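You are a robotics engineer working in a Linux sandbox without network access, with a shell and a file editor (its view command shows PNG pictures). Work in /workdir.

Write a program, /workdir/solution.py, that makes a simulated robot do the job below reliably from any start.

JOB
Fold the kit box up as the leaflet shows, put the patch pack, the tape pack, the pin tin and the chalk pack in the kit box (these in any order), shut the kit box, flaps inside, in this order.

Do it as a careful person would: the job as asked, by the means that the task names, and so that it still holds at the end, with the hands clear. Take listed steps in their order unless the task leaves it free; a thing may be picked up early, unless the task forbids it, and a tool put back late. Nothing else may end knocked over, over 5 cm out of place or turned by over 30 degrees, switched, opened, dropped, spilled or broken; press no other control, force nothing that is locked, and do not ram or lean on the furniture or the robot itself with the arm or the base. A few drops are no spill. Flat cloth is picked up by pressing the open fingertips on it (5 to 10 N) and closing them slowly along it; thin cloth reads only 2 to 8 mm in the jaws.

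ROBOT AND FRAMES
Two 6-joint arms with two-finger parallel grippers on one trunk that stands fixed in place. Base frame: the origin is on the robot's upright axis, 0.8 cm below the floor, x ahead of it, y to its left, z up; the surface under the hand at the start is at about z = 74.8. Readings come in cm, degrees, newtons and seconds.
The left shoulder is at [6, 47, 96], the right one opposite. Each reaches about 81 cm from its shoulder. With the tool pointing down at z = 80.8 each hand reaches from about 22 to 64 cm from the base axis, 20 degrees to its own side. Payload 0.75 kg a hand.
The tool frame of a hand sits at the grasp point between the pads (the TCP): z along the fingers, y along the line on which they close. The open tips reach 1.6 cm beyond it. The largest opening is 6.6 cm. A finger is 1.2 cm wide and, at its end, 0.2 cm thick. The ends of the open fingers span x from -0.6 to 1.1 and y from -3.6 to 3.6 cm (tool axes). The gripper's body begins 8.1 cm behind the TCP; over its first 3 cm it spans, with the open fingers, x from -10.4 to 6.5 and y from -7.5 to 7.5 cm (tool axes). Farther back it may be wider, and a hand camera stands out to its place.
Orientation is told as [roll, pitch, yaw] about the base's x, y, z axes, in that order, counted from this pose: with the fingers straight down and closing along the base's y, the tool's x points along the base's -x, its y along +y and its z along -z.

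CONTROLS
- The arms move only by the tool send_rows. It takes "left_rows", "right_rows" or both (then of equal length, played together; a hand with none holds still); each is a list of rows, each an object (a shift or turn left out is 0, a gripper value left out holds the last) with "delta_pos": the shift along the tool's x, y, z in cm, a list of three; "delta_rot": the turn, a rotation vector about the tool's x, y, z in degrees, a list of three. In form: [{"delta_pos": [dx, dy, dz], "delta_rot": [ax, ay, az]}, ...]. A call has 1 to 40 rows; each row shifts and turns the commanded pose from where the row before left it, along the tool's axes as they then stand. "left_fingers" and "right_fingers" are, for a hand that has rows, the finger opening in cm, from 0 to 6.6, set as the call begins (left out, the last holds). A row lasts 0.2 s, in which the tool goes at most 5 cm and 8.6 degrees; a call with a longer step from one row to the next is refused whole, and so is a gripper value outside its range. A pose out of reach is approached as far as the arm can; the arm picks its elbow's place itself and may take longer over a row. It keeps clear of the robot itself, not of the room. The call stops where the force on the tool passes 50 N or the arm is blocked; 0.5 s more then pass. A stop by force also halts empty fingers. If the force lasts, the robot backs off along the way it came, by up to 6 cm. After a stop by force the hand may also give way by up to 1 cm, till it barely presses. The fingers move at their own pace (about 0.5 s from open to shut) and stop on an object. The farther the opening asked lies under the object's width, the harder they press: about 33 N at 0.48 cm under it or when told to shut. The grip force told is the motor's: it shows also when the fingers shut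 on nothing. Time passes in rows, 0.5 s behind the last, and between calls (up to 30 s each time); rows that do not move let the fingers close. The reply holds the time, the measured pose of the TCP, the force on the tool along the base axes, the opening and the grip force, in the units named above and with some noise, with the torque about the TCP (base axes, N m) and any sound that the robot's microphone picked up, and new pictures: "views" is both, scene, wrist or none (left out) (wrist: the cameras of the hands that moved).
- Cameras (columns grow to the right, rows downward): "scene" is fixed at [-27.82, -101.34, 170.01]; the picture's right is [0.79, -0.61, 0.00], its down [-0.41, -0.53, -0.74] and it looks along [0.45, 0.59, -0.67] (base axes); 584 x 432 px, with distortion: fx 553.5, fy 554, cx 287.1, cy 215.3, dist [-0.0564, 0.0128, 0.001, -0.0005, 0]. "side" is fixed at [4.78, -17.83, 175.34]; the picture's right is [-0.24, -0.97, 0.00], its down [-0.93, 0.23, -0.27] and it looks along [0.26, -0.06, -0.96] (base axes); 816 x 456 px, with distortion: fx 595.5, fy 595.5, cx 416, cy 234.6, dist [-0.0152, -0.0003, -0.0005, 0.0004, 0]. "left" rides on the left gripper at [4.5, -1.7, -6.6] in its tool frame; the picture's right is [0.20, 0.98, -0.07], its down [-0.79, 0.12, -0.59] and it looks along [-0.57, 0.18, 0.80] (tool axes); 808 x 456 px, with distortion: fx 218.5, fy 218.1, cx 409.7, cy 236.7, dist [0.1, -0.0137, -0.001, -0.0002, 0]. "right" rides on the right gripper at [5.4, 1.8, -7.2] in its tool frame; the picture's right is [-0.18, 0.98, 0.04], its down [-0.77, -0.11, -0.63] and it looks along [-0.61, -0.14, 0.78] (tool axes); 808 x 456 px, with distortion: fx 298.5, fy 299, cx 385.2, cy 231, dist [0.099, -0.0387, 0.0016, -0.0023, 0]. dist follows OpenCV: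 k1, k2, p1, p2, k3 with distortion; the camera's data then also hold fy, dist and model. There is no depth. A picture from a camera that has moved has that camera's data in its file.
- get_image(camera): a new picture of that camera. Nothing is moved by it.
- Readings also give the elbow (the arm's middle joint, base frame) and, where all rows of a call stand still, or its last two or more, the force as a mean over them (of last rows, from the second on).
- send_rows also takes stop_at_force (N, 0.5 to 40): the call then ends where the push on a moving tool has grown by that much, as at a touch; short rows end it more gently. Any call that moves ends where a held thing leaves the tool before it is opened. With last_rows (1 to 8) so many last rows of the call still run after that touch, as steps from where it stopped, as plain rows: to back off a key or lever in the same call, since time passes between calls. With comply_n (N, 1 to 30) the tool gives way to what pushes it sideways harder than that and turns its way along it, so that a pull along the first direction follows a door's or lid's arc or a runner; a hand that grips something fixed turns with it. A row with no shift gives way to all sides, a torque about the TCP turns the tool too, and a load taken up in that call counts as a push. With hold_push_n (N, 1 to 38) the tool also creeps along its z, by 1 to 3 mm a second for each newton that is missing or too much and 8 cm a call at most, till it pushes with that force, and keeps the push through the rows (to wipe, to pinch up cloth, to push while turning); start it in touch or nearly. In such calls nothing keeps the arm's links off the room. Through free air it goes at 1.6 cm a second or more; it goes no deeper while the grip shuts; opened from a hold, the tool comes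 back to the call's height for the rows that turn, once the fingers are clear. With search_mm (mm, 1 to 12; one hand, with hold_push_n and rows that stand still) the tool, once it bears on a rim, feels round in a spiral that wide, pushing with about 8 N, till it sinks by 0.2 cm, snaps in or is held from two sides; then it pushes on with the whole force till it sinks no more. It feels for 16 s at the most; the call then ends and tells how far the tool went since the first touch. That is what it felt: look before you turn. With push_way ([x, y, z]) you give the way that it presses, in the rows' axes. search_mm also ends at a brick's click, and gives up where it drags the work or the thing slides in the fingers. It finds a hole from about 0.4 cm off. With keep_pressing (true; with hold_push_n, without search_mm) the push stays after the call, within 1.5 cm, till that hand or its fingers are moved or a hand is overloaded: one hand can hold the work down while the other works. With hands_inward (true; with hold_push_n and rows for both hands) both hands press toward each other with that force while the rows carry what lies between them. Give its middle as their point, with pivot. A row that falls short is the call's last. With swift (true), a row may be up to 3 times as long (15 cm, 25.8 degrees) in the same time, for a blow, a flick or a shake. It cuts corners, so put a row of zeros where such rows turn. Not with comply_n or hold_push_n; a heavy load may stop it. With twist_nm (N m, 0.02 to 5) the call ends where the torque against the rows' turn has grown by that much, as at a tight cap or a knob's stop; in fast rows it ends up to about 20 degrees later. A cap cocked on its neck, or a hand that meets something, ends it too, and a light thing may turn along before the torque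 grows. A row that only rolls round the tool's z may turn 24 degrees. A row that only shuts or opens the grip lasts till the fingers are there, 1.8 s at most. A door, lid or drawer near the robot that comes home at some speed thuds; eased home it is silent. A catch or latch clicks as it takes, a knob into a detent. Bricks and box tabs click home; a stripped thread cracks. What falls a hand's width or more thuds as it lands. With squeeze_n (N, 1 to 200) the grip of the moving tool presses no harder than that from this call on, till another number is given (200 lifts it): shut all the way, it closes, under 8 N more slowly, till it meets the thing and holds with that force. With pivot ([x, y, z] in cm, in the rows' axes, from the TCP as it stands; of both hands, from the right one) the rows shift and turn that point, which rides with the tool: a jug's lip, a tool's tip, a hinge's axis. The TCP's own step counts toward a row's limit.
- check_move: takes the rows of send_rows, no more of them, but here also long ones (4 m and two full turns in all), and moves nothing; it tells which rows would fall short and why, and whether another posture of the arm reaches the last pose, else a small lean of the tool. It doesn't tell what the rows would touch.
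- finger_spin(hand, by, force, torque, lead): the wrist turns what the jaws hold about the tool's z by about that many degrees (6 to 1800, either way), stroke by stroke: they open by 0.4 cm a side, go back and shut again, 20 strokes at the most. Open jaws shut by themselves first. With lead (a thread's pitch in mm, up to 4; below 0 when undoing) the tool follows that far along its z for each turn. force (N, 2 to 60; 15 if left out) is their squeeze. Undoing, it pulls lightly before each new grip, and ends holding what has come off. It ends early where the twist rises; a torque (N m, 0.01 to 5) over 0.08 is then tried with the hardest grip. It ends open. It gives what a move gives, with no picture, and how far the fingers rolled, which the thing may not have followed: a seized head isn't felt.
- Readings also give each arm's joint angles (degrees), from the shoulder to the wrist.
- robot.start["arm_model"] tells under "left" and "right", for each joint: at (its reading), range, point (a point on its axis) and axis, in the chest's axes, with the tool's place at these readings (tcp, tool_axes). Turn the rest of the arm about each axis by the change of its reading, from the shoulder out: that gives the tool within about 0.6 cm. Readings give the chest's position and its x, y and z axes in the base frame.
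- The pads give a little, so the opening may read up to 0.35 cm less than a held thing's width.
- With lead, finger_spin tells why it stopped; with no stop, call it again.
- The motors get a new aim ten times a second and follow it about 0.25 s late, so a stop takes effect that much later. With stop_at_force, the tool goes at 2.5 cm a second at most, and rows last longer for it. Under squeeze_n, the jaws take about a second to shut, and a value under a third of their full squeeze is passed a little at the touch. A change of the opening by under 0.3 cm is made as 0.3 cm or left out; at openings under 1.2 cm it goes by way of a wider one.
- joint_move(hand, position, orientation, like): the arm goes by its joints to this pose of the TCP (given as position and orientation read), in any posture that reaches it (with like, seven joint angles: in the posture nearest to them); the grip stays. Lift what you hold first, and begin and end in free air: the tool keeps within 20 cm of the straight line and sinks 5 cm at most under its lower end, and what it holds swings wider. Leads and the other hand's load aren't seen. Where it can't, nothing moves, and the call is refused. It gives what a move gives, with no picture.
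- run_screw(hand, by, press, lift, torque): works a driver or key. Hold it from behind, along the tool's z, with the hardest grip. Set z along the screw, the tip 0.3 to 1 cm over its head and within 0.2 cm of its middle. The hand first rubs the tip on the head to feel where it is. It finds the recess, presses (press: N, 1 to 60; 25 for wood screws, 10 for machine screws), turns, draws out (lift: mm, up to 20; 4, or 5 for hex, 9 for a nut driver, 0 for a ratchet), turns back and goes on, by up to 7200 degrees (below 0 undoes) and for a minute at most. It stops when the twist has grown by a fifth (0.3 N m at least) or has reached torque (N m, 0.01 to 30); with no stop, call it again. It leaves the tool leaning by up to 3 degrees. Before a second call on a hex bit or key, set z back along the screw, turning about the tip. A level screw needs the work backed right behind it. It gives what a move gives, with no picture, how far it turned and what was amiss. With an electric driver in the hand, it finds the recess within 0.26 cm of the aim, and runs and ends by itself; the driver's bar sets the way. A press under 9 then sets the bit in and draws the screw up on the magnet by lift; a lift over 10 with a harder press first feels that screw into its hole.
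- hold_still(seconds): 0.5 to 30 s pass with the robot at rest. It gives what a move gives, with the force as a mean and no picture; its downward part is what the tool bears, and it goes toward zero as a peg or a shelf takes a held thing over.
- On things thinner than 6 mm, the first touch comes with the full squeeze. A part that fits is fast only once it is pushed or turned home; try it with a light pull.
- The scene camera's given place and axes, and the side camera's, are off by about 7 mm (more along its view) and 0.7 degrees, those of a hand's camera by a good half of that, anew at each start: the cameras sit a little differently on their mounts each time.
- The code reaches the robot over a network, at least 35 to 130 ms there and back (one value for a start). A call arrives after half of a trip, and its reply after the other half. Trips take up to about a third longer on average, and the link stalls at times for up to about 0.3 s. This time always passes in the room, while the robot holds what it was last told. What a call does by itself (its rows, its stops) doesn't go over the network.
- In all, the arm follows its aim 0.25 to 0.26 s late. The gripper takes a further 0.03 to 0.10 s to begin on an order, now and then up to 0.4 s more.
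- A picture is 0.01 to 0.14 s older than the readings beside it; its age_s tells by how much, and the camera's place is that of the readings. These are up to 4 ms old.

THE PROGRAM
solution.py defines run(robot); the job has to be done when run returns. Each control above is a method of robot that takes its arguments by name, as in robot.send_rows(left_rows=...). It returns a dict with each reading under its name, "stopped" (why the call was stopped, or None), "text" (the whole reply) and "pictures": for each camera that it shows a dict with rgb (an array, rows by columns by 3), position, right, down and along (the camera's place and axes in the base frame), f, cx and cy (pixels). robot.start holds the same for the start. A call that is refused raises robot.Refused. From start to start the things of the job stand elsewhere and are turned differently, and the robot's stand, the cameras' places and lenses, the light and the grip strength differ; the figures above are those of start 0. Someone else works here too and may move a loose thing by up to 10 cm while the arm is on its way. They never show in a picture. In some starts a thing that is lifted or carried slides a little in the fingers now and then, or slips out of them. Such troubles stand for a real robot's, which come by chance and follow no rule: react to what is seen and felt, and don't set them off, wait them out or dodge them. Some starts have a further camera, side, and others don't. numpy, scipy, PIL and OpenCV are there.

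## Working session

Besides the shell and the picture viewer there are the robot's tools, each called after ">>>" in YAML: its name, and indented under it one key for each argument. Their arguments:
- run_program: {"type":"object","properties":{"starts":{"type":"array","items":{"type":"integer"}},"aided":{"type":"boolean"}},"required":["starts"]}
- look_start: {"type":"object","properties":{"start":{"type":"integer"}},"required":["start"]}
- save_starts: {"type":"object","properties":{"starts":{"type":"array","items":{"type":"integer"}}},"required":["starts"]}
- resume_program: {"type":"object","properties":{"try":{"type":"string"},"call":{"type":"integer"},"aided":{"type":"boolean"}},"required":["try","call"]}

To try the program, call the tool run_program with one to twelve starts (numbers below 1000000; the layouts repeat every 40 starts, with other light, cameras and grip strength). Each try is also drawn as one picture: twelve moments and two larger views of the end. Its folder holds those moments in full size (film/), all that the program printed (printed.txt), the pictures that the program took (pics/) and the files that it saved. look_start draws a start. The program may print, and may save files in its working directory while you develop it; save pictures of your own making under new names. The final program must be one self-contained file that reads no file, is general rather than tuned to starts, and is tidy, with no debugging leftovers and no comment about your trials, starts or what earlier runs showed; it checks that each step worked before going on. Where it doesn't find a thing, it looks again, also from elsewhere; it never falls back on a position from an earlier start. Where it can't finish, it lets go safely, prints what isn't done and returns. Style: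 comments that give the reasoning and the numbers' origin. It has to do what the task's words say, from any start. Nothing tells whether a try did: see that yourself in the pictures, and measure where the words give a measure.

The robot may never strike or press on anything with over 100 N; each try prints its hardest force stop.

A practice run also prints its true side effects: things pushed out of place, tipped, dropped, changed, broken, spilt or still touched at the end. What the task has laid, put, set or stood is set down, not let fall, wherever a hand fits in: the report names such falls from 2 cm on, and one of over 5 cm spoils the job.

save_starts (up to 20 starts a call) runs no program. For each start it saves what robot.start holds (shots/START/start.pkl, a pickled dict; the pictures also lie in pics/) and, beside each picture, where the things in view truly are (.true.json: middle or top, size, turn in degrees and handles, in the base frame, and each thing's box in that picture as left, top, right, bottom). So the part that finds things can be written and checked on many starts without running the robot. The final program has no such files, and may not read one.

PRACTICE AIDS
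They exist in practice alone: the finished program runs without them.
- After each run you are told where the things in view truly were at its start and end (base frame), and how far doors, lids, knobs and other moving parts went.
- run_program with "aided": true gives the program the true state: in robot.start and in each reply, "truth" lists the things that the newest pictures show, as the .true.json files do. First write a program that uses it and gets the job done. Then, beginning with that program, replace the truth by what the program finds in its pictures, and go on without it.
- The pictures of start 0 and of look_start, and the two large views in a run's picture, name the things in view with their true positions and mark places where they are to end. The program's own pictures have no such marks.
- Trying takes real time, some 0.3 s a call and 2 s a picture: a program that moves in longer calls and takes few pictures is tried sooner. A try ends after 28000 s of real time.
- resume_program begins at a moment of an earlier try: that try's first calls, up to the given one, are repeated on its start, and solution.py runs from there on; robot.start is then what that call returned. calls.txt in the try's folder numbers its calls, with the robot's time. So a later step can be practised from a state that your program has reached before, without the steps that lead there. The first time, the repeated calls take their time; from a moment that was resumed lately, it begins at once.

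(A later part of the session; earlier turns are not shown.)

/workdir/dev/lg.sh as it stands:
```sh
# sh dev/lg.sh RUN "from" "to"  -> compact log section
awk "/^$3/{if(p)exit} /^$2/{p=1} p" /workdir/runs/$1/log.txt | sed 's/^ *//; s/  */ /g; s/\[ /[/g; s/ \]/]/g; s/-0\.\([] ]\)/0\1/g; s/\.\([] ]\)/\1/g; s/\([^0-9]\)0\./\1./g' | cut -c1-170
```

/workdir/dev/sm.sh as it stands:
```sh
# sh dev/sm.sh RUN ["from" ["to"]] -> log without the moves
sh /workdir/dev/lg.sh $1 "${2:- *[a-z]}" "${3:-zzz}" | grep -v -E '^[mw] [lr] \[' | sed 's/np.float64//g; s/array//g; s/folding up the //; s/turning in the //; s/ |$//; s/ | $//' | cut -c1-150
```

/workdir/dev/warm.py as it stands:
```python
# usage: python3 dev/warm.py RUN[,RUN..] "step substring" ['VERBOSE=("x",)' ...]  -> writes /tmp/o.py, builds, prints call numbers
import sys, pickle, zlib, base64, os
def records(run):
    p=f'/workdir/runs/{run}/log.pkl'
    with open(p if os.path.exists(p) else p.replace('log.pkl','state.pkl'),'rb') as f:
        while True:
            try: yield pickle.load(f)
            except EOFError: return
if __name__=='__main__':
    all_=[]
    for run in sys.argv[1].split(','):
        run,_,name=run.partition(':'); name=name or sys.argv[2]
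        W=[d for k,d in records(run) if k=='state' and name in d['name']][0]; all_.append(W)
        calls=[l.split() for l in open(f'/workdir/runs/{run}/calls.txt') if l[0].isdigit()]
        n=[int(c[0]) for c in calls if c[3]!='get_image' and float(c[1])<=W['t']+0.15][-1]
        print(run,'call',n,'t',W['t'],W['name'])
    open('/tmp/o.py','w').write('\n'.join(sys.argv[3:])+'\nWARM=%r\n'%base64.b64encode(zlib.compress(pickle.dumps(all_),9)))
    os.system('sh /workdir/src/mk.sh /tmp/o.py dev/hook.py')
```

```bash
cd /workdir; for r in 221 227; do echo "== $r"; sh dev/lg.sh 096_start$r bringing shutting | awk '/look /{n++} n==1' | head -34 | cut -c1-175; done
```

```text
== 221
[2033] look .53 [36 -8 -29.6] d[0 0 .4] |
m r [4.5 7.6 6.3] e[0 0 -.1] F[0 0 1] w.06/0 t-15.1 
m r [4.4 7.5 5.6] e[-.1 -.1 -.1] F[1 -1 1] w.06/0 t-15.3 
m r [4.5 7.4 5.4] e[0 -.2 -.3] F[1 -1 13] w.00/0 t-15.1 
m r [4.5 7.5 5.4] e[0 -.1 -.3] F[2 3 18] w.00/0 t-14.9 
m r [4.5 7.4 5.4] e[0 -.2 -.3] F[-3 -5 20] w.00/0 t-14.8 
m l [-11.1 -15.2 18.9] e[-.1 -.2 -.1] F[-4 5 0] w3.99/0 t16.8 
m l [-9.4 -16.4 12] e[-.1 .1 -.1] F[-4 5 0] w3.99/0 t16.6 
m l [-9.3 -16.6 12.1] e[.1 -.1 0] F[-5 6 0] w.18/32 t16.6 
m l [-9.6 -3.8 13.5] e[0 -.3 .5] F[4 -4 0] w.21/17 t-5.5 li=11
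m r [4.6 7.6 8.8] e[.1 0 .1] F[1 2 -3] w.06/0 t-14.8 
m r [9.2 -5.7 15.5] e[0 .1 0] F[3 5 -1] w5.16/0 t-15.0 ba=88
m l [-9.5 -3.7 13] e[-.3 0 -.2] F[-2 0 2] w.21/17 t-4.8 r [6.8 -5.2 15.5] e[.3 0 .1] F[5 4 0] w5.16/1 t-15.0 li=22 nw=76
m l [-7.2 -2.4 12.7] e[.6 1.2 -.5] F[-7 6 0] w.33/17 t.9 r [6.7 -5.3 15.4] e[.1 -.1 -.1] F[6 0 0] w5.22/2 t-14.9 fw=116 nw=79
m l [-7.8 .1 11.2] e[0 .6 -.7] F[-2 3 -1] w.36/18 t2.2 r [6.1 -1.8 14.2] e[-.4 0 .1] F[0 -7 4] w5.22/2 t-15.4 li=35
m l [-7.7 1.6 10.2] e[0 .3 .1] F[-1 2 4] w.42/19 t4.7 r [6.4 .6 13.3] e[-.2 .3 1] F[1 -9 12] w5.31/4 t-14.5 li=39 fw=112 nw=82
m l [-7.6 3.3 7.8] e[0 .6 -.3] F[0 1 0] w.30/16 t5.2 r [6.1 2.8 11.3] e[-.4 .8 1.2] F[2 -1 9] w5.25/2 t-14.5 li=50 fw=117 nw=87
m l [-8.3 .8 7.6] e[-.1 .1 -.4] F[4 0 -6] w.21/16 t-.8 r [6.4 .6 10.9] e[-.1 .6 .7] F[0 0 5] w5.22/3 t-14.3 fw=101
m r [10 -.5 10.8] e[0 0 -.2] F[5 6 -2] w5.16/0 t-15.2 fw=87
m r [10.1 -.5 12.7] e[.1 0 -.3] F[0 1 -2] w5.16/0 t-15.2 
m r [3.4 -2.8 25.2] e[.2 -.1 -.1] F[2 5 0] w6.54/0 t5.5 
m r [-7.8 -3.4 23.9] e[-.1 0 0] F[-2 6 0] w6.54/0 t.9 
== 227
[2167] look .57 [37.8 -5.9 -37.4] d[-.2 .1 .1] |
m r [4.5 7.5 6.3] e[0 -.1 -.1] F[0 1 2] w.00/0 t-15.0 
m r [4.5 7.6 5.7] e[0 0 0] F[0 0 1] w.00/0 t-14.9 
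m r [4.5 7.6 5.7] e[0 0 0] F[0 0 15] w.00/0 t-14.9 
m r [4.5 7.6 5.7] e[0 0 0] F[-1 -5 19] w.00/0 t-15.0 
m l [-10.8 -16.1 18.2] e[-.1 -.1 -.3] F[-5 3 -1] w3.98/0 t15.8 
m l [-9.4 -17.2 11.2] e[-.1 0 -.3] F[-5 4 1] w3.98/0 t15.8 
m l [-9.2 -17.5 11.3] e[.1 -.2 -.2] F[-5 2 0] w.20/33 t16.0 nw=68
m l [-9.8 -4.2 13.4] e[-.3 -.8 .5] F[-1 -1 4] w.23/17 t-4.8 li=11
m r [4.5 7.5 8.8] e[0 -.1 .1] F[1 2 -3] w.00/0 t-15.3 nw=65
m r [9.3 -5.6 15.5] e[.1 .1 0] F[4 6 0] w5.19/0 t-14.9 ba=87
m l [-9.5 -4 12.9] e[-.4 -.3 -.3] F[-2 -1 1] w.23/17 t-5.0 r [6.8 -5.2 15.5] e[.3 0 0] F[6 5 -1] w5.23/0 t-14.8 li=25 fw=73 nw=73
m l [-7.4 -2.1 12.7] e[.3 1.5 -.5] F[-10 6 0] w.35/18 t.3 r [6.6 -5.4 15.3] e[0 -.2 -.1] F[5 -1 0] w5.26/1 t-15.1 fw=114
m l [-7.8 .2 11.3] e[-.1 .8 -.6] F[-1 2 -2] w.43/19 t2.3 r [6.3 -1.9 14.1] e[-.3 -.1 0] F[2 -7 2] w5.26/2 t-15.3 li=36 tu=100 nw=78
m l [-7.7 1.8 10.2] e[0 .6 .1] F[-6 3 4] w.43/15 t5.4 r [6.4 .4 13] e[-.2 .1 .7] F[3 -10 9] w5.34/4 t-14.3 li=39 nw=81
m l [-7.2 3 10.2] e[.5 .4 2.2] F[-8 3 21] w.51/17 t8.4 r [7.1 2.5 12.9] e[.6 .5 2.7] F[5 -15 22] w5.38/6 t-13.5 fw=109
m l [-8.1 -2.9 12.7] e[.1 .6 -.4] F[1 1 -4] w.23/15 t-.9 r [6.9 -5.3 15.1] e[.4 -.1 -.3] F[3 4 -1] w5.23/1 t-15.2 ba=78 li=31 tu=103 fw=99
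m l [-6.7 -1.2 12.5] e[.6 2.5 -.7] F[-12 8 1] w.27/17 t1.7 r [6.6 -5.5 15.2] e[0 -.3 -.2] F[6 -3 2] w5.26/3 t-15.2 fw=111
m l [-7.1 1.1 11.1] e[.2 1.7 -.8] F[-5 6 1] w.35/19 t4.9 r [6.4 -2.1 14.1] e[-.2 -.3 0] F[3 -9 4] w5.30/4 t-15.7 li=42
m l [-7 2.5 10.2] e[.2 1.3 0] F[-3 4 6] w.43/18 t8.2 r [6.8 .3 13.3] e[.2 -.1 1] F[6 -9 14] w5.34/4 t-14.9 li=45 nw=84
m l [-6.7 3.3 10.2] e[.6 .7 2] F[-7 6 22] w.59/18 t14.1 r [7.5 2.5 13.3] e[.9 .5 3.1] F[8 -16 26] w5.42/6 t-12.9 
m l [-8.4 -3.3 12.5] e[-.2 .3 -.7] F[5 0 -4] w.27/16 t-1.2 r [6.6 -5.3 15.2] e[0 -.1 -.2] F[3 5 -1] w5.23/1 t-15.0 li=36 fw=102 nw=78
m l [-9.5 -3.6 13] e[0 -.2 .1] F[5 -1 3] w.27/18 t-5.0 r [7 -5.3 15.4] e[.5 -.1 -.1] F[0 -3 -2] w5.23/1 t-15.1 ba=57 li=32 fw=83 nw=67
m r [13.6 -6.3 15.2] e[0 -.1 -.2] F[-3 -5 -1] w5.19/0 t-15.2 fw=67
m l [-9.5 -7.2 13.6] e[-.1 .2 -.4] F[0 0 -3] w.23/16 t.6 li=28
a wing stands on its side wall
m r [13.5 -6.3 17.1] e[0 -.1 -.3] F[0 1 -3] w5.19/0 t-15.3 
m l [-9.4 -7.2 13.7] e[0 .2 -.2] F[1 -1 -3] w2.22/0 t.9 ba=44 li=22 nw=64
m l [-9.4 -7.2 15.6] e[0 .1 -.4] F[-1 0 -3] w2.22/0 t.9 
```

```bash
cd /workdir; for r in 201 215 228 219; do echo "== $r"; sh dev/lg.sh 096_start$r bringing shutting | awk '/a wing stands/{exit} {print}' | grep -E "^m l .* r " | head -7 | cut -c1-175; done; cat dev/pk2.py; cat dev/t24.py
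```

```text
== 201
m l [-9.7 -4.1 12.9] e[-.6 -.4 -.3] F[-1 -1 2] w.19/20 t-4.8 r [6.7 -5.3 15.5] e[.1 -.1 .1] F[5 5 -1] w5.21/0 t-14.8 li=24 fw=81 nw=74
m l [-7 -1.9 12.6] e[.7 1.7 -.6] F[-12 10 1] w.24/20 t-.2 r [7.2 -5.7 15.4] e[.6 -.5 0] F[7 -6 -1] w5.27/2 t-14.8 fw=113
m l [-7.5 .5 11.1] e[.3 1 -.8] F[-2 4 -1] w.32/21 t2.0 r [6.4 -2.1 14.1] e[-.1 -.3 0] F[3 -5 2] w5.21/0 t-15.7 li=37 fw=119 nw=78
m l [-7.2 1.9 10.6] e[.5 .6 .4] F[-3 2 7] w.43/20 t5.5 r [7.1 .4 12.9] e[.5 .1 .6] F[5 -6 7] w5.24/1 t-14.5 fw=116 nw=81
m l [-6.8 2.7 10.5] e[.9 .1 2.5] F[-6 3 22] w.51/21 t7.9 r [7.8 2.3 12.8] e[1.2 .3 2.7] F[2 -17 25] w5.43/8 t-13.2 li=39 fw=111
m l [-8 -3 13] e[.2 .6 -.2] F[0 1 -3] w.24/21 t-.6 r [6.6 -5.3 15.2] e[.1 -.1 -.3] F[3 4 -2] w5.13/1 t-15.0 ba=75 li=34
m l [-6.3 -1.5 12.7] e[1 2.2 -.5] F[-12 11 3] w.27/21 t1.3 r [7.2 -6 15.2] e[.6 -.8 -.3] F[9 -6 -1] w5.16/2 t-15.1 fw=114
== 215
m l [-9.7 -4 12.9] e[-.5 -.3 -.3] F[-1 0 1] w.25/20 t-5.0 r [6.7 -5.2 15.6] e[.1 0 .1] F[5 4 -1] w5.20/0 t-15.1 li=25 fw=79 nw=73
m l [-6.9 -2.2 12.7] e[.8 1.4 -.5] F[-9 8 0] w.40/20 t.5 r [6.9 -5.4 15.4] e[.3 -.2 0] F[7 -1 0] w5.30/2 t-14.8 tu=101 fw=117
m l [-7.6 .2 11.1] e[.2 .7 -.8] F[-1 2 -1] w.45/20 t3.0 r [6.4 -1.9 14] e[-.2 -.2 -.1] F[0 -8 2] w5.35/6 t-15.9 li=36 nw=77
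m l [-7.4 1.5 10.4] e[.3 .3 .2] F[0 2 6] w.47/20 t4.8 r [6.6 .4 13.3] e[.1 .1 1] F[1 -11 13] w5.33/5 t-14.5 li=39 fw=114
m l [-6.9 2.6 10.3] e[.7 0 2.2] F[-5 2 20] w.53/19 t7.7 r [7.2 2.4 13.3] e[.7 .4 3.1] F[1 -17 26] w5.50/8 t-13.2 fw=111 nw=81
m l [-7.9 -2.9 12.8] e[.3 .7 -.4] F[0 2 -4] w.28/19 t-.7 r [6.9 -5.4 15.2] e[.3 -.2 -.2] F[3 4 -1] w5.15/1 t-15.0 ba=78 li=31 fw=107 nw=78
m l [-6.2 -1.3 12.5] e[1.1 2.3 -.7] F[-11 11 1] w.35/19 t1.9 r [6.9 -5.9 15.2] e[.4 -.7 -.2] F[8 -5 1] w5.22/3 t-15.2 fw=115
== 228
m l [-9.5 -3.8 12.9] e[-.4 -.1 -.3] F[-3 0 1] w.24/18 t-5.0 r [6.9 -5.3 15.5] e[.4 -.1 0] F[7 5 -1] w5.22/0 t-14.8 li=24 fw=73 nw=74
m l [-7.2 -2.3 12.7] e[.6 1.2 -.4] F[-11 8 0] w.39/18 t.5 r [7 -5.6 15.4] e[.4 -.4 0] F[7 -3 0] w5.25/1 t-15.0 fw=115
m l [-7.7 .2 11.2] e[0 .7 -.7] F[0 3 -2] w.42/19 t2.8 r [6.2 -2 14.2] e[-.4 -.2 .2] F[1 -8 4] w5.10/7 t-16.1 li=36 tu=101 fw=120 nw=78
m l [-7.3 1.4 10.9] e[.4 .1 .8] F[-1 -1 8] w.51/18 t4.9 r [6.9 .4 13.9] e[.3 .1 1.6] F[2 -15 18] w5.10/7 t-14.1 li=39 nbe=99
m l [-7.1 2 10.2] e[.6 -.6 2.2] F[3 -2 15] w.69/19 t7.0 r [7.5 2 13.2] e[.9 0 3] F[3 -21 28] w5.67/10 t-13.0 ri=89 in=89 fw=108 nbe=109
m l [-8 -3 12.7] e[.2 .5 -.5] F[0 1 -4] w.30/15 t-.5 r [6.7 -5.5 15.2] e[.1 -.3 -.3] F[4 4 -1] w5.16/1 t-15.5 ba=77 li=33 nbe=94
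m l [-6.4 -1.4 12.4] e[.9 2.2 -.8] F[-11 11 1] w.36/17 t2.5 r [6.9 -6.2 15] e[.4 -.9 -.4] F[8 -7 -1] w5.22/2 t-15.4 fw=113
== 219
m l [-9.4 -3.6 12.8] e[-.3 .1 -.4] F[-1 1 1] w.21/22 t-4.9 r [6.9 -5.3 15.5] e[.3 -.1 0] F[6 4 1] w5.27/1 t-14.9 ba=84 li=30 fw=72 nw=74
m l [-7.1 -2.3 12.6] e[.6 1.2 -.6] F[-7 8 0] w.33/22 t.6 r [6.5 -5.5 15.3] e[0 -.3 -.1] F[5 -1 1] w5.22/5 t-15.1 ba=87 li=25 fw=117 nw=77
m l [-7.5 .4 11] e[.2 .9 -.8] F[-1 4 -2] w.34/22 t2.7 r [5.9 -1.7 14.2] e[-.6 .1 .1] F[1 -7 4] w5.81/6 t-15.9 li=36 fw=111
m l [-7.1 1.4 10.8] e[.7 .1 .7] F[4 -3 6] w.45/22 t4.2 r [6.8 .4 13.8] e[.3 .1 1.6] F[3 -12 18] w5.88/8 t-14.2 ri=88 li=39 tu=100 nbe=99
m l [-6.5 2.1 11.1] e[1.2 -.5 3.1] F[3 -2 22] w.60/22 t7.1 r [7.9 2 13.8] e[1.3 0 3.6] F[6 -21 37] w6.36/10 t-12.7 ri=82 in=97 fw=84 nbe=112
m l [-7.7 -2.7 12.7] e[.5 .8 -.5] F[2 1 -5] w.31/21 t-1.6 r [6.3 -5.1 15.9] e[-.2 .1 .4] F[3 3 1] w5.43/3 t-13.8 ba=80 li=34 fw=91 nbe=93
m l [-6.4 -1.7 13] e[.9 2 -.2] F[-18 16 6] w.32/22 t.0 r [7.1 -5.7 15.7] e[.6 -.5 .3] F[2 -17 10] w5.52/5 t-16.4 ba=74 li=40 fw=68 nw=81
# python3 dev/pk2.py RUN first last [cols] [every] [radius]: peek pictures by index (resumed runs too)
import sys,glob,json,os,numpy as np
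from PIL import Image,ImageDraw
sys.path.insert(0,'/workdir/dev')
from warm import records
run,t0,t1=sys.argv[1],float(sys.argv[2]),float(sys.argv[3]); cols=int((sys.argv[4:] or [4])[0]); ev=int((sys.argv[5:] or [1])[0]); R=float((sys.argv[6:] or [18])[0])
F=sorted(glob.glob(f'/workdir/runs/{run}/pics/*_s*.png'),key=lambda f:int(os.path.basename(f).split('_')[0]))
calls=[l.split() for l in open(f'/workdir/runs/{run}/calls.txt') if l[0].isdigit()]
T=[float(c[1]) for c in calls if c[3]=='get_image']; n=min(len(T),len(F))
P=[(t,f) for t,f in zip(T[-n:],F[-n:]) if t0<=t<=t1][::ev]
c=[d['box'] for k,d in records(run) if k=='state'][0]; c=np.array([*c['place'][:2],c['table']+8])
for k,d in records(run):
    if k in('look','near') and d['t']<=t0: c[:2]=d['before'][0][:2]
W=400; M=Image.new('RGB',(W*cols,W*-(-len(P)//cols)))
for i,(t,f) in enumerate(P):
    J=json.load(open(f[:-3]+'json')); v=c-J['position']; z=v@J['along']; u=J['cx']+J['f']*(v@J['right'])/z; w=J['cy']+J['f']*(v@J['down'])/z; r=J['f']*R/z
    im=Image.open(f).convert('RGB').crop((int(u-r),int(w-r),int(u+r),int(w+r))).resize((W,W),Image.LANCZOS); ImageDraw.Draw(im).text((3,3),str(t),fill=(255,255,0)); M.paste(im,(i%cols*W,i//cols*W))
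M.save('/workdir/pics/m.png'); print([t for t,f in P])
# top-down rectification (at wall-top height) of side peeks: python3 dev/t24.py RUN t0 t1
exec(open('/workdir/dev/off.py').read())
import json
run,t0,t1=sys.argv[1],float(sys.argv[2]),float(sys.argv[3]); cam=(sys.argv[4:] or ['side'])[0]
F=sorted(glob.glob(f'/workdir/runs/{run}/pics/*_s*.png'),key=lambda f:int(os.path.basename(f).split('_')[0]))
calls=[l.split() for l in open(f'/workdir/runs/{run}/calls.txt') if l[0].isdigit()]
T=[float(c[1]) for c in calls if c[3]=='get_image']; n=min(len(T),len(F))
P=[(t,f) for t,f in zip(T[-n:],F[-n:]) if t0<=t<=t1 and cam in f]
for k,d in records(run):
    if k in('look','near') and d['t']<=t0: pl,tb=d['before'][0],d['before'][2]
y,x=np.mgrid[17:-15:-.08,-16:16:.08]; G=carried_by(place_pose(pl,tb),np.dstack([x,y,x*0+5.4])); ims=[]
for t,f in P:
    J=json.load(open(f[:-3]+'json')); v=G-J['position']; z=v@J['along']; a,b=v@J['right']/z,v@J['down']/z; k=1+J['dist'][0]*(a*a+b*b)
    im=cv2.remap(cv2.imread(f)[...,::-1],np.float32(J['cx']+J['f']*a*k),np.float32(J['cy']+J['f']*b*k),cv2.INTER_CUBIC); cv2.putText(im,str(t),(3,14),0,.5,(255,255,0)); ims.append(im)
tile(ims,4); print([t for t,f in P])
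```

```bash
cd /workdir; for r in 201 215 227 228 219; do ls runs/096_start$r/pics | grep -c side; done; awk '$2>2352 && $2<2440 && /get_image/ {printf "%s:%s ", $1, $2}' runs/096_start201/calls.txt; sed -n 1,60p src/p2.py
```

```text
292
442
472
280
228
1181:2352.6 1187:2369.7 1189:2371.0 1191:2372.0 1193:2372.9 1195:2373.8 1199:2381.8 1201:2383.5 1203:2385.6 1205:2390.8 1207:2392.5 1209:2395.4 1211:2398.8 1213:2402.0 1215:2405.4 1217:2408.5 1219:2411.1 1222:2416.5 1224:2419.1 1226:2422.0 1228:2424.6 1230:2427.1 1233:2433.4 1235:2437.4 1237:2438.7 # ---------------------------------------------------------------- the box

CARD = 0.3   # thickness; every crease turns about the middle of it
WALL = 5.3   # height of all four walls

# A panel hangs on its parent by a crease that lies `at` cm from the middle in direction
# `out`. The outlines are the die-cut of the flat blank, measured in top views.
Panel = namedtuple("Panel", "parent out at width outline")


def die_cut():
    def mirrored(*half):
        return list(half) + [(-x, y) for x, y in half[::-1]]

    panels = {
        "floor": Panel(None, EY, 0, 0, mirrored((8.65, -8.16), (8.65, 8.16))),
        "front": Panel("floor", EY, 8.16, WALL, mirrored((8.7, 8.16), (8.7, 13.46))),
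        "rim": Panel("front", EY, 13.46, 0.68, mirrored((8.4, 13.46), (8.4, 14.14))),
        "inner": Panel("rim", EY, 14.14, 5.06, mirrored((8.4, 14.14), (8.05, 19.2))),
        "back": Panel("floor", -EY, 8.16, WALL, mirrored((8.55, -13.45), (8.55, -8.16))),
        "lid": Panel("back", -EY, 13.45, 15.35, mirrored((8.2, -28.8), (8.2, -13.45))),
        "tuck": Panel("lid", -EY, 28.8, 4.5, mirrored((6.5, -33.3), (7.6, -28.8)))}
    ear = [(8.95, 7.85), (13.75, 7.85), (13.75, 11.9), (12.7, 13.8), (8.95, 13.8)]
    wing = [(8.2, -14.1), (9.0, -14.4), (10.2, -15.4), (11.5, -17.1), (12.6, -19.0),
            (12.6, -26.4), (8.2, -28.1)]
    side = [(8.65, -7.85), (13.95, -7.85), (13.95, 7.85), (8.65, 7.85)]
    tab = [(3.1, 19.2), (6.4, 19.2), (6.3, 19.5), (3.2, 19.5)]
    for name, s in (("far", 1), ("near", -1)):
        wall = name + " side"
        panels[wall] = Panel("floor", s * EX, 8.65, WALL, np.multiply(side, (s, 1)))
        panels[name + " front ear"] = Panel(wall, EY, 7.81, 6.0, np.multiply(ear, (s, 1)))
        panels[name + " back ear"] = Panel(wall, -EY, 7.81, 6.0, np.multiply(ear, (s, -1)))
        panels[name + " wing"] = Panel("lid", s * EX, 8.2, 4.4, np.multiply(wing, (s, 1)))
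        panels[name + " tab"] = Panel("inner", EY, 19.2, 0.3, np.multiply(tab, (s, 1)))
    return panels


PANELS = die_cut()


def hangs_on(name, creases):
    """Whether a panel moves with one of these creases."""
    return name is not None and (name in creases or hangs_on(PANELS[name].parent, creases))


def panel_sides(outline):
    """Start, end and outward normal of each side of a convex outline."""
    starts = np.column_stack([outline, np.zeros(len(outline))])
    ends = np.roll(starts, -1, axis=0)
    normals = unit(np.cross(ends - starts, UP))
    outward = np.sign(np.sum(normals * (starts - starts.mean(axis=0)), axis=1))
    return starts, ends, normals * outward[:, None]


SIDES = [panel_sides(panel.outline) for panel in PANELS.values()]


def edge_samples(spacing=0.7):
    """Along both faces of every panel's rim: panel number, point, rim normal, face normal."""
    rows = []
```

```bash
cd /workdir; sed -n '/^class Arm/,$p' src/p1.py
```

```text
class Arm:
    """One arm's calibration, and the command that makes its soft joints end up at their aim."""

    def __init__(self, hand, reply):
        self.hand = hand
        self.offset = np.zeros(6)            # true joint angles minus read ones
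        self.mount = camera_mount(reply, hand)
        self.mat_colours = []                # the mat as this arm's camera has shown it so far
        self.sent = read_pose(reply, hand)   # the pose that the robot was last told
        self.q = inverse(hand, self.sent)[0]  # the joint readings aimed at
        self.way = np.zeros(6)               # direction in which each joint last moved
        self.trim = np.zeros(6)              # degrees added after a look at the readings
        self.force = np.zeros(3)             # force that the fingertips are to exert
        self.shut = False                    # whether the fingers were last told to shut

    def pose(self):
        return forward(self.hand, self.q + self.offset)

    def solve(self, pose):
        q, room = inverse(self.hand, pose)
        if room < -0.5:
            raise OutOfReach(f"a pose is out of the {self.hand} hand's reach")
        return q - self.offset

    def command_for(self, q):
        """Aim at q and return the pose to send: q plus sag, friction band and load."""
        change = np.degrees(q - self.q)
        self.q = q
        if not self.force[2]:   # on the table, a jump across the band would change the push by 15 N
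            self.way = np.clip(self.way + change / 0.1, -1, 1)
        self.trim *= np.exp(-np.abs(change).max() / 15)
        pose, points, lines = chain(self.hand, q)
        weight = weight_torques(pose, points, lines)
        lag = (JOINT_SAG * weight + self.way * (JOINT_BAND + JOINT_BAND_PER_LOAD * np.abs(weight))
               + JOINT_GIVE * force_torques(pose[0], self.force, points, lines) + self.trim)
        return forward(self.hand, q + np.radians(lag))


class Drive:
    """Moves both hands through true poses, and keeps the latest readings."""

    def __init__(self, robot):
        self.robot = robot
        self.reply = robot.start
        self.arms = {hand: Arm(hand, robot.start) for hand in HANDS}
        self.clicks = 0

    def aim(self, hand):
        return self.arms[hand].pose()

    def joints(self, hand):
        return inverse(hand, read_pose(self.reply, hand))[0]

    def at(self, hand):
        return forward(hand, self.joints(hand) + self.arms[hand].offset)

    def opening(self, hand):
        return self.reply[hand + "_opening"]

    def push(self, hand):
        return self.reply[hand + "_wrist_force"][2]

    def held_up(self, hand):
        return self.at(hand)[0][2] - self.aim(hand)[0][2]

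    def take(self, reply):
        self.reply = reply
        self.clicks += sum(line.count("click") for line in reply["text"].split("\n")
                           if line.startswith("heard"))

    def wait(self, seconds):
        self.take(self.robot.hold_still(seconds=seconds))

    def play(self, tracks, **options):
        """Run joint tracks of equal length, cut into rows of legal size and calls of 40."""
        rows = {hand: [] for hand in tracks}
        for hand, arm in self.arms.items():
            arm.shut = options.get(hand + "_fingers", not arm.shut) == 0
        for qs in zip(*tracks.values()):
            legs = {hand: (self.arms[hand].sent, self.arms[hand].command_for(q))
                    for hand, q in zip(tracks, qs)}
            count = max(steps_between(a, b, 4.5, 8.4) for a, b in legs.values())
            for hand, (a, b) in legs.items():
                poses = [tool_centre(blend(a, b, i / count)) for i in range(count + 1)]
                rows[hand] += [{"delta_pos": (p[1].T @ (n[0] - p[0])).tolist(),
                                "delta_rot": turn_between(p, n).tolist()}
                               for p, n in zip(poses, poses[1:])]
                self.arms[hand].sent = b
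        for first in range(0, max(map(len, rows.values())), 40):
            part = {hand + "_rows": rows[hand][first:first + 40] for hand in tracks}
            self.take(self.robot.send_rows(**part, **options))
            if self.reply["stopped"]:
                return self.after_stop(tracks, options)
            if "out of reach" in self.reply["text"]:   # the robot has dropped the rows that were left
                for hand in tracks:
                    self.start_from_readings(hand)
                    self.resend(hand)
                raise OutOfReach("a move fell short")

    def after_stop(self, tracks, options):
        """The robot takes card between half-open jaws for a held thing; then the move just goes on."""
        aims = {hand: (arm.q, arm.force) for hand, arm in self.arms.items()}
        for hand in HANDS:
            self.start_from_readings(hand)
        why = self.reply["stopped"]
        if "left the tool" not in why or any(self.arms[hand].shut for hand in HANDS if hand + " hand" in why):
            raise Setback(f"the move was {why}")
        leader = next(iter(tracks))
        left = len(tracks[leader]) - norm(tracks[leader] - self.joints(leader)).argmin()
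        for hand, (_, force) in aims.items():
            self.arms[hand].force = force
        self.play({hand: tracks.get(hand, [aims[hand][0]] * left)[-left:] for hand in HANDS}, **options)

    def start_from_readings(self, hand):
        """After a stop the robot holds the pose that it has got to."""
        arm = self.arms[hand]
        arm.force, arm.way, arm.trim = np.zeros(3), np.zeros(6), np.zeros(6)
        arm.q = self.joints(hand)
        arm.sent = arm.command_for(arm.q)

    def move_both(self, paths, step=2.5, degrees=6.5, still=0, **options):
        """Go straight through lists of poses, at most step cm and so many degrees a row."""
        paths = {hand: [self.aim(hand)] + path for hand, path in paths.items()}
        tracks = {hand: [] for hand in paths}
        for legs in zip(*(zip(path, path[1:]) for path in paths.values())):
            count = max(steps_between(a, b, step, degrees) for a, b in legs)
            for hand, (a, b) in zip(paths, legs):
                tracks[hand] += [self.arms[hand].solve(blend(a, b, (i + 1) / count))
                                 for i in range(count)]
        self.play({hand: track + track[-1:] * still for hand, track in tracks.items()}, **options)

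    def move(self, hand, *poses, fingers=None, **options):
        if fingers is not None:
            options[hand + "_fingers"] = float(np.clip(fingers, 0, OPEN))
        self.move_both({hand: list(poses) or [self.aim(hand)]}, **options)

    def rise(self, hand, height, backing=0):
        """Take the load off the fingertips and go up as far as the arm reaches; a tilted hand may also back off."""
        self.arms[hand].force = np.zeros(3)
        way = UP - backing * self.aim(hand)[1][:, 2] * (1, 1, 0)
        poses = [shifted(self.aim(hand), way * h) for h in np.linspace(0, height, 5)]
        self.move(hand, *[p for p in poses if inverse(hand, p)[1] > -0.5], step=4)

    def settle(self, hand, most=1.2):
        """Read what the lag model has missed, so that the next move makes up for it."""
        arm = self.arms[hand]
        miss = norm(self.at(hand)[0] - arm.pose()[0])
        if miss > most:
            raise Setback(f"the {hand} hand is held {miss:.1f} cm off its aim")
        arm.trim += 0.7 * np.degrees(arm.q - self.joints(hand))

    def keep_push(self, hand, newtons):
        """Correct the downward push of the next move by what the last reading lacks."""
        force = self.arms[hand].force
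        force[2] = np.clip(force[2] - 0.7 * (newtons - self.push(hand)), -2 * newtons, 0)

    def press(self, hand, pose, newtons):
        """From just above a surface: line up, touch down and bear on it."""
        self.move(hand, shifted(pose, UP * 0.7))
        self.settle(hand)
        self.move(hand, pose, step=0.35)
        self.arms[hand].force = -UP * 0.7 * newtons
        for _ in range(4):
            self.move(hand)
            if self.push(hand) > 0.85 * newtons:
                return
            self.keep_push(hand, newtons)
        if self.push(hand) < 0.5 * newtons:
            raise Setback(f"the {hand} hand found nothing to press on")

    def resend(self, hand):
        """Rows are relative, so tell the robot the absolute pose again whenever it is safe."""
        arm = self.arms[hand]
        point, axes = tool_centre(arm.sent)
        angles = Rotation.from_matrix(axes @ POINTING_DOWN).as_euler("xyz", degrees=True)
        posture = np.insert(np.degrees(arm.q) * READING_SIGN[hand], 2, 0)
        try:
            self.take(self.robot.joint_move(
                hand=hand, position=point.tolist(), orientation=angles.tolist(), like=posture.tolist()))
        except self.robot.Refused:
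            pass
        if norm(self.at(hand)[0] - arm.pose()[0]) > 2.5:
            self.start_from_readings(hand)
            raise Setback(f"the {hand} hand did not get where it was sent")
```

```bash
cd /workdir; python3 dev/pk2.py 096_start201 2398 2412 3 1 17
```

```text
[2398.8, 2402.0, 2405.4, 2408.5, 2411.1]
```

View /workdir/pics/m.png

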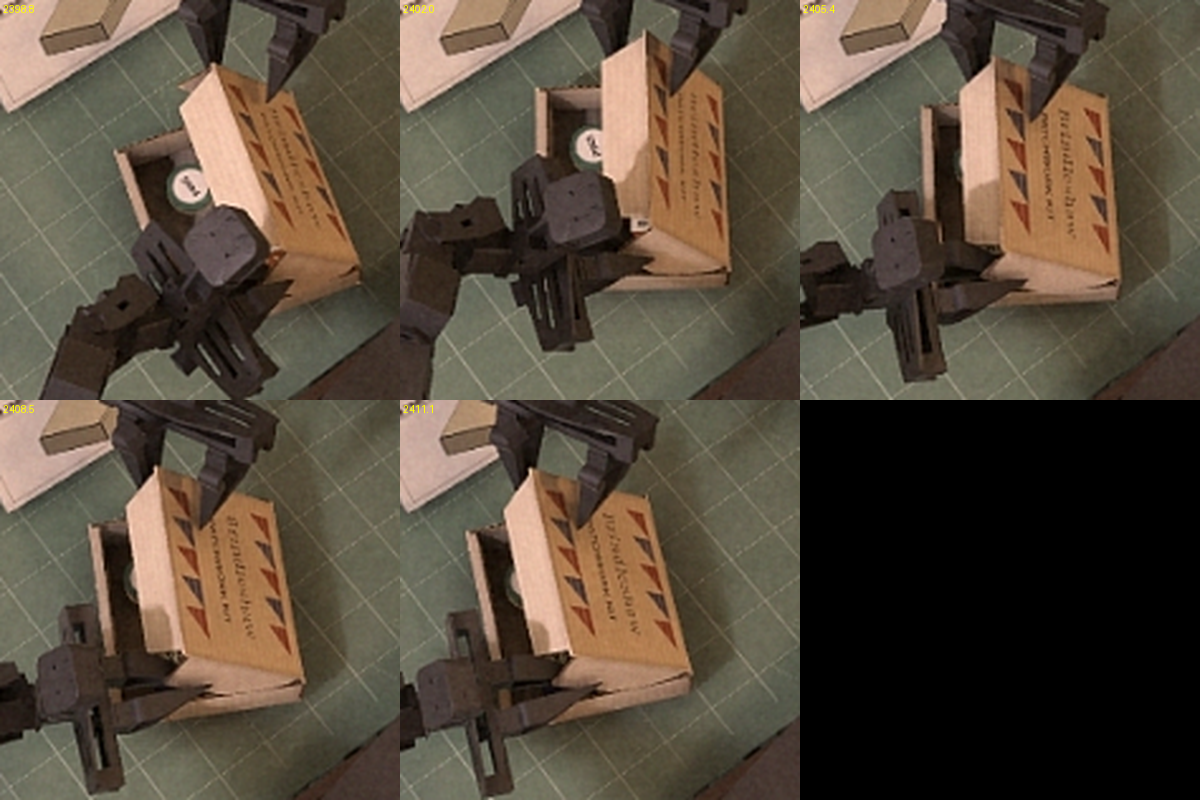

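```bash
cd /workdir; sed -n '/^class WingsIn/,/^class Shut/p' dev/src_093/p6.py
```

```text
class WingsIn(Step):
    """Turn the springy wings in and lower the lid till the side walls hold them.

    The left hand leads the lid by the near wing. A lid that leans back would only push the box
    along, so the right hand holds the box till the lid is over it, and then presses the far wing in.
    """
    name, stays = "bringing the lid's wings inside", "left"   # smooth wings would slide out again
    peak, result = {"back": 85, "lid": 19}, {"back": 85, "lid": 66, "far wing": 86, "near wing": 86}
    scans = [{"back": range(24, 91, 6), "lid": np.arange(0, 92, 1.5)},
             {"tuck": range(0, 112, 4)}, {"far wing": range(40, 92, 4)}, {"near wing": range(40, 92, 4)}]
    # The back wall's angle, the lid's, how far the box is dragged, and the left hand's slant.
    # The wings pass the back ears only if the back wall stands upright: the drag and a hand that
    # turns ahead of the lid both pull it up. The slant also keeps the inner finger off the tuck flap.
    OVER = 85, 104, 0, 12
    DOWN = (85, 104, 0, 22), (90, 117, 1.5, 26), (90, 130, 3, 30), (90, 143, 3, 19), (90, 155, 3, 7)

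    @staticmethod
    def leading(flip, wing, back, total, drag, slant):
        return shifted(on_wing(-1, flip, back, total, wing, slant), EY * drag)

    @staticmethod
    def pressing(axes, x, back, total, drag, _):
        return on_lid(back, total, 10.3, 2.6, x) + EY * drag, axes

    def roles(self, angles):
        leads, presses = [], []
        for slant, flip in product((50, 65, 80), (1, -1)):
            start = angles["back"], angles["back"] + angles["lid"], 0, slant
            stages = (60, *start), (60, *self.OVER), (104, *self.DOWN[1]), (104, *self.DOWN[-1])
            leads.append(Part("left", (flip, slant), [self.leading(flip, *stage) for stage in stages], 3))
        for tilt in (0, 12):   # leaning outwards, and turned so that its bracket is out of the lid's way
            axes = frame(turn(EX, tilt) @ bent(-EX, -60), turn(UP, 150) @ EX)
            poses = [(np.array(tip), axes) for tip in ((6.5, 7.6, WALL + CARD + 0.1), (12, 4, 9))]
            poses += [self.pressing(axes, 13, *self.OVER), self.pressing(axes, 11.5, *self.DOWN[-1])]
            presses.append(Part("right", axes, poses, 0))
        return [presses, leads]

    def shortfall(self, scene):
        return max((72, 125) - scene.box.lid_angles())

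    def run(self, job, press, lead):
        box, drive, (flip, slant) = job.box, job.drive, lead.choice
        on_rim, *to_the_wing, _ = press.poses
        near, far = np.clip([box.angles["near wing"], box.angles["far wing"]], 52, 68)
        back, total = box.lid_angles()
        start = back, total, 0, np.interp(total, (47, self.OVER[1]), (slant, self.OVER[3]))
        swing = [self.leading(flip, near, *stage) for stage in np.linspace(start, self.OVER, 8)]

        def together(stages, wing, newtons):
            drive.arms["right"].force = box.pose()[1] @ -EX * newtons
            drive.move_both({"left": [box.to_world(self.leading(flip, wing, *stage)) for stage in stages],
                             "right": [box.to_world(self.pressing(press.choice, 8.2, *stage)) for stage in stages]},
                            step=0.5, degrees=3)

        job.press("right", on_rim, 0, 14)
        job.approach("left", swing[0], 4, height=6)
        job.pinch("left", swing[0], 16)
        job.move("left", *swing, step=1)
        drive.rise("right", 1.5)
        job.move("right", *to_the_wing, self.pressing(press.choice, 8.6 + 3 * cos(far), *self.OVER))
        together(self.DOWN[:1], 85, 0)
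        for squeeze in ((98, 4.5), (104, 6.5)):   # side walls that lean in let a wing pass only if it is past square
            together(self.DOWN[1:-1], *squeeze)
            if drive.held_up("left") < 1.5:
                break
        else:
            together(self.DOWN[1::-1], 85, 0)
            raise Setback("a wing stands on its side wall")
        together(self.DOWN[-1:], *squeeze)
        together(self.DOWN[-1:], 90, 0)
        drive.move("right", shifted(drive.aim("right"), box.pose()[1] @ EX * 3.3))
        box.place = drifted(box.place, Shut.drift)


class Shut(Step):
```

```bash
cd /workdir; for r in 204 227; do echo "== $r"; sh dev/lg.sh 096_start$r shutting zzz | awk '/look /{print; exit} {print}' | head -34 | cut -c1-150; done;  for r in 224 221; do echo "== $r"; sh dev/lg.sh 096_start$r shutting zzz | awk '/look /{print; exit} {print}' | grep -A4 -B3 "^w " | cut -c1-150; done; for r in 204 224 219 228; do sh dev/sm.sh 096_start$r locking "folding up the near wing" | head -8 | cut -c1-150; done
```

```text
== 204
shutting the lid
m r [.1 -2.1 16.5] e[.1 .2 .2] F[0 3 -1] w.00/26 t19.3 
m r [.2 -1 11.3] e[.2 .1 .2] F[0 -9 8] w.00/25 t18.9 
m l [-8.9 .7 7.8] e[.1 .2 -.3] F[7 -1 -4] w1.55/0 t-.1 
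m l [-9.4 7.3 9.3] e[-.1 -.1 -.1] F[5 -1 -4] w1.51/0 t.3 
m r [0 .2 9.3] e[0 .2 .1] F[-1 -4 3] w.00/25 t18.8 li=63
m l [0 8.4 14.7] e[0 0 -.1] F[1 1 -3] w.00/15 t-.2 fbe=94
m l [.2 7.2 9] e[.2 .5 -.1] F[-5 2 2] w.00/15 t.0 tu=109
m l [.2 7.4 6.2] e[.2 .3 0] F[-4 2 2] w.00/15 t-.1 r [0 .8 7.7] e[0 .2 .2] F[0 -3 5] w.00/25 t19.2 li=74 tu=115
m l [0 12.3 11.4] e[0 .2 .2] F[7 0 -2] w.00/15 t-.2 tu=103
m r [0 1.2 6.2] e[0 .4 1.1] F[-1 -8 17] w.00/25 t20.0 li=84
m r [0 1.2 6.2] e[0 .4 1.1] F[-1 -8 18] w.00/26 t20.0 
w r [0 1.3 6.1] e[0 .4 1.1] F[-1 -5 16] w.00/26 t20.1 tu=107
m l [-.1 12.3 13.3] e[-.1 .2 .1] F[1 -1 -4] w.00/16 t.2 
m r [0 .6 8.9] e[0 -.2 -.1] F[1 0 -2] w.00/26 t18.7 ba=87 tu=103
[2402] look .66 [39.1 -7.8 -33] d[.2 .7 -.6] ba=86(87) li=83(82) | nbe=90
== 227
shutting the lid
m r [.1 -2.5 15.9] e[.1 -.1 -.4] F[0 -1 1] w.00/0 t18.4 
m r [.1 -1.1 11.1] e[.1 0 .1] F[1 -6 2] w.00/0 t18.9 
m l [-9 1.2 8] e[-.1 .1 0] F[6 1 -4] w1.52/0 t.2 
m l [-9.1 8.1 9.2] e[-.1 .1 -.1] F[-2 -1 -2] w1.52/0 t-.1 
m r [.1 .2 9.3] e[.1 .2 .2] F[0 -5 3] w.00/0 t19.2 ba=90 li=61
m l [.1 8.4 14.8] e[.1 .1 -.1] F[0 0 -3] w.00/17 t.2 
m l [.1 7.2 9] e[.1 .6 -.1] F[1 1 2] w.00/16 t.3 tu=112
m l [0 7.4 6] e[0 .3 -.2] F[-5 -1 1] w.00/15 t-.6 r [.1 .8 7.8] e[.1 .2 .3] F[1 -5 3] w.00/0 t19.1 li=73 tu=117
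m l [0 12.2 11.2] e[0 .1 0] F[1 0 -2] w.00/16 t-.2 tu=103
m r [.1 1.3 6.3] e[.1 .5 1.2] F[1 -2 13] w.00/0 t20.2 li=84
m r [.1 1.3 6.3] e[.1 .5 1.2] F[0 -2 12] w.00/0 t20.2 
w r [.1 1.4 6.3] e[.1 .5 1.2] F[-1 -1 11] w.00/0 t20.2 
m l [0 12.2 13.2] e[0 .1 0] F[2 0 -2] w.00/16 t-.1 
m r [.1 .7 8.8] e[.1 -.2 -.2] F[0 1 -3] w.00/0 t18.7 ba=85 li=72 fbe=89 nbe=89
[2750] look .46 [41 -2.1 -38.6] d[.9 1.2 -.1] ba=84(85) li=71(69) |
== 224
m l [-.1 12.2 10.9] e[-.1 .1 -.3] F[3 0 -3] w.02/0 t.4 tu=103
m r [.1 1.4 6.1] e[.1 .6 1.1] F[-1 -9 17] w.06/0 t20.1 li=84
m r [.1 1.4 6.1] e[.1 .6 1.1] F[-2 -8 18] w.05/0 t20.1 
w r [.1 1.4 6.1] e[.1 .6 1.1] F[-1 -6 15] w.01/0 t20.1 tu=106
m l [0 12.2 13.1] e[0 0 -.1] F[1 1 -2] w.02/0 t.1 
m r [0 .9 8.9] e[0 0 -.1] F[0 0 -2] w.04/0 t18.6 tu=103
[2436] look .38 [38.5 -4.1 -30.2] d[.1 .5 -.7] ba=90(89) li=84(85) |
== 221
m l [.1 12.2 11.2] e[.1 .1 0] F[7 -1 -4] w.00/5 t.1 tu=103
m r [-.1 1 5.2] e[-.1 .2 .2] F[0 0 5] w.00/0 t19.2 li=92
m r [-.1 1 5.1] e[-.1 .1 .1] F[0 -1 6] w.00/0 t19.1 
w r [-.1 1 5.1] e[-.1 .1 .1] F[-1 -1 6] w.00/0 t19.1 
m l [.1 12.2 13.2] e[.1 .1 0] F[0 0 -3] w.00/5 t.1 
m r [0 .8 9] e[0 0 0] F[1 1 -3] w.00/0 t18.7 
[2169] look .57 [37 -6.1 -30.4] d[0 .6 .3] ba=88(90) li=94(92) |
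locking the front wall
moving the box to [42.0, -2.0, 7.5]
[1375] look .67 [42.1 -2.4 7.6] d[.1 -.4 .1]
[1499] heard: click, click
[1524] look .67 [42.1 -2.5 7.7] d[-.2 -.1 .7] fr=89(89) ri=88(82) in=98(97) fs=89(89) ns=90(89)
locking the front wall
[1449] heard: click, click
[1477] look .67 [39.8 6.1 .1] d[-.2 0 -.4] fr=89(89) ri=88(87) in=99(91) fs=88(89) ns=91(89)
locking the front wall
[1355] heard: click, click
[1377] look .66 [40.4 6 -1] d[-.2 .1 -.5] fr=89(89) ri=88(90) in=99(88) fs=90(89) ns=89(89)
locking the front wall
[1378] heard: click, click
[1401] look .62 [41.3 -4.5 -.8] d[0 .5 -.8] fr=93(89) ri=86(92) in=96(86) fs=90(89) ns=90(89)
```

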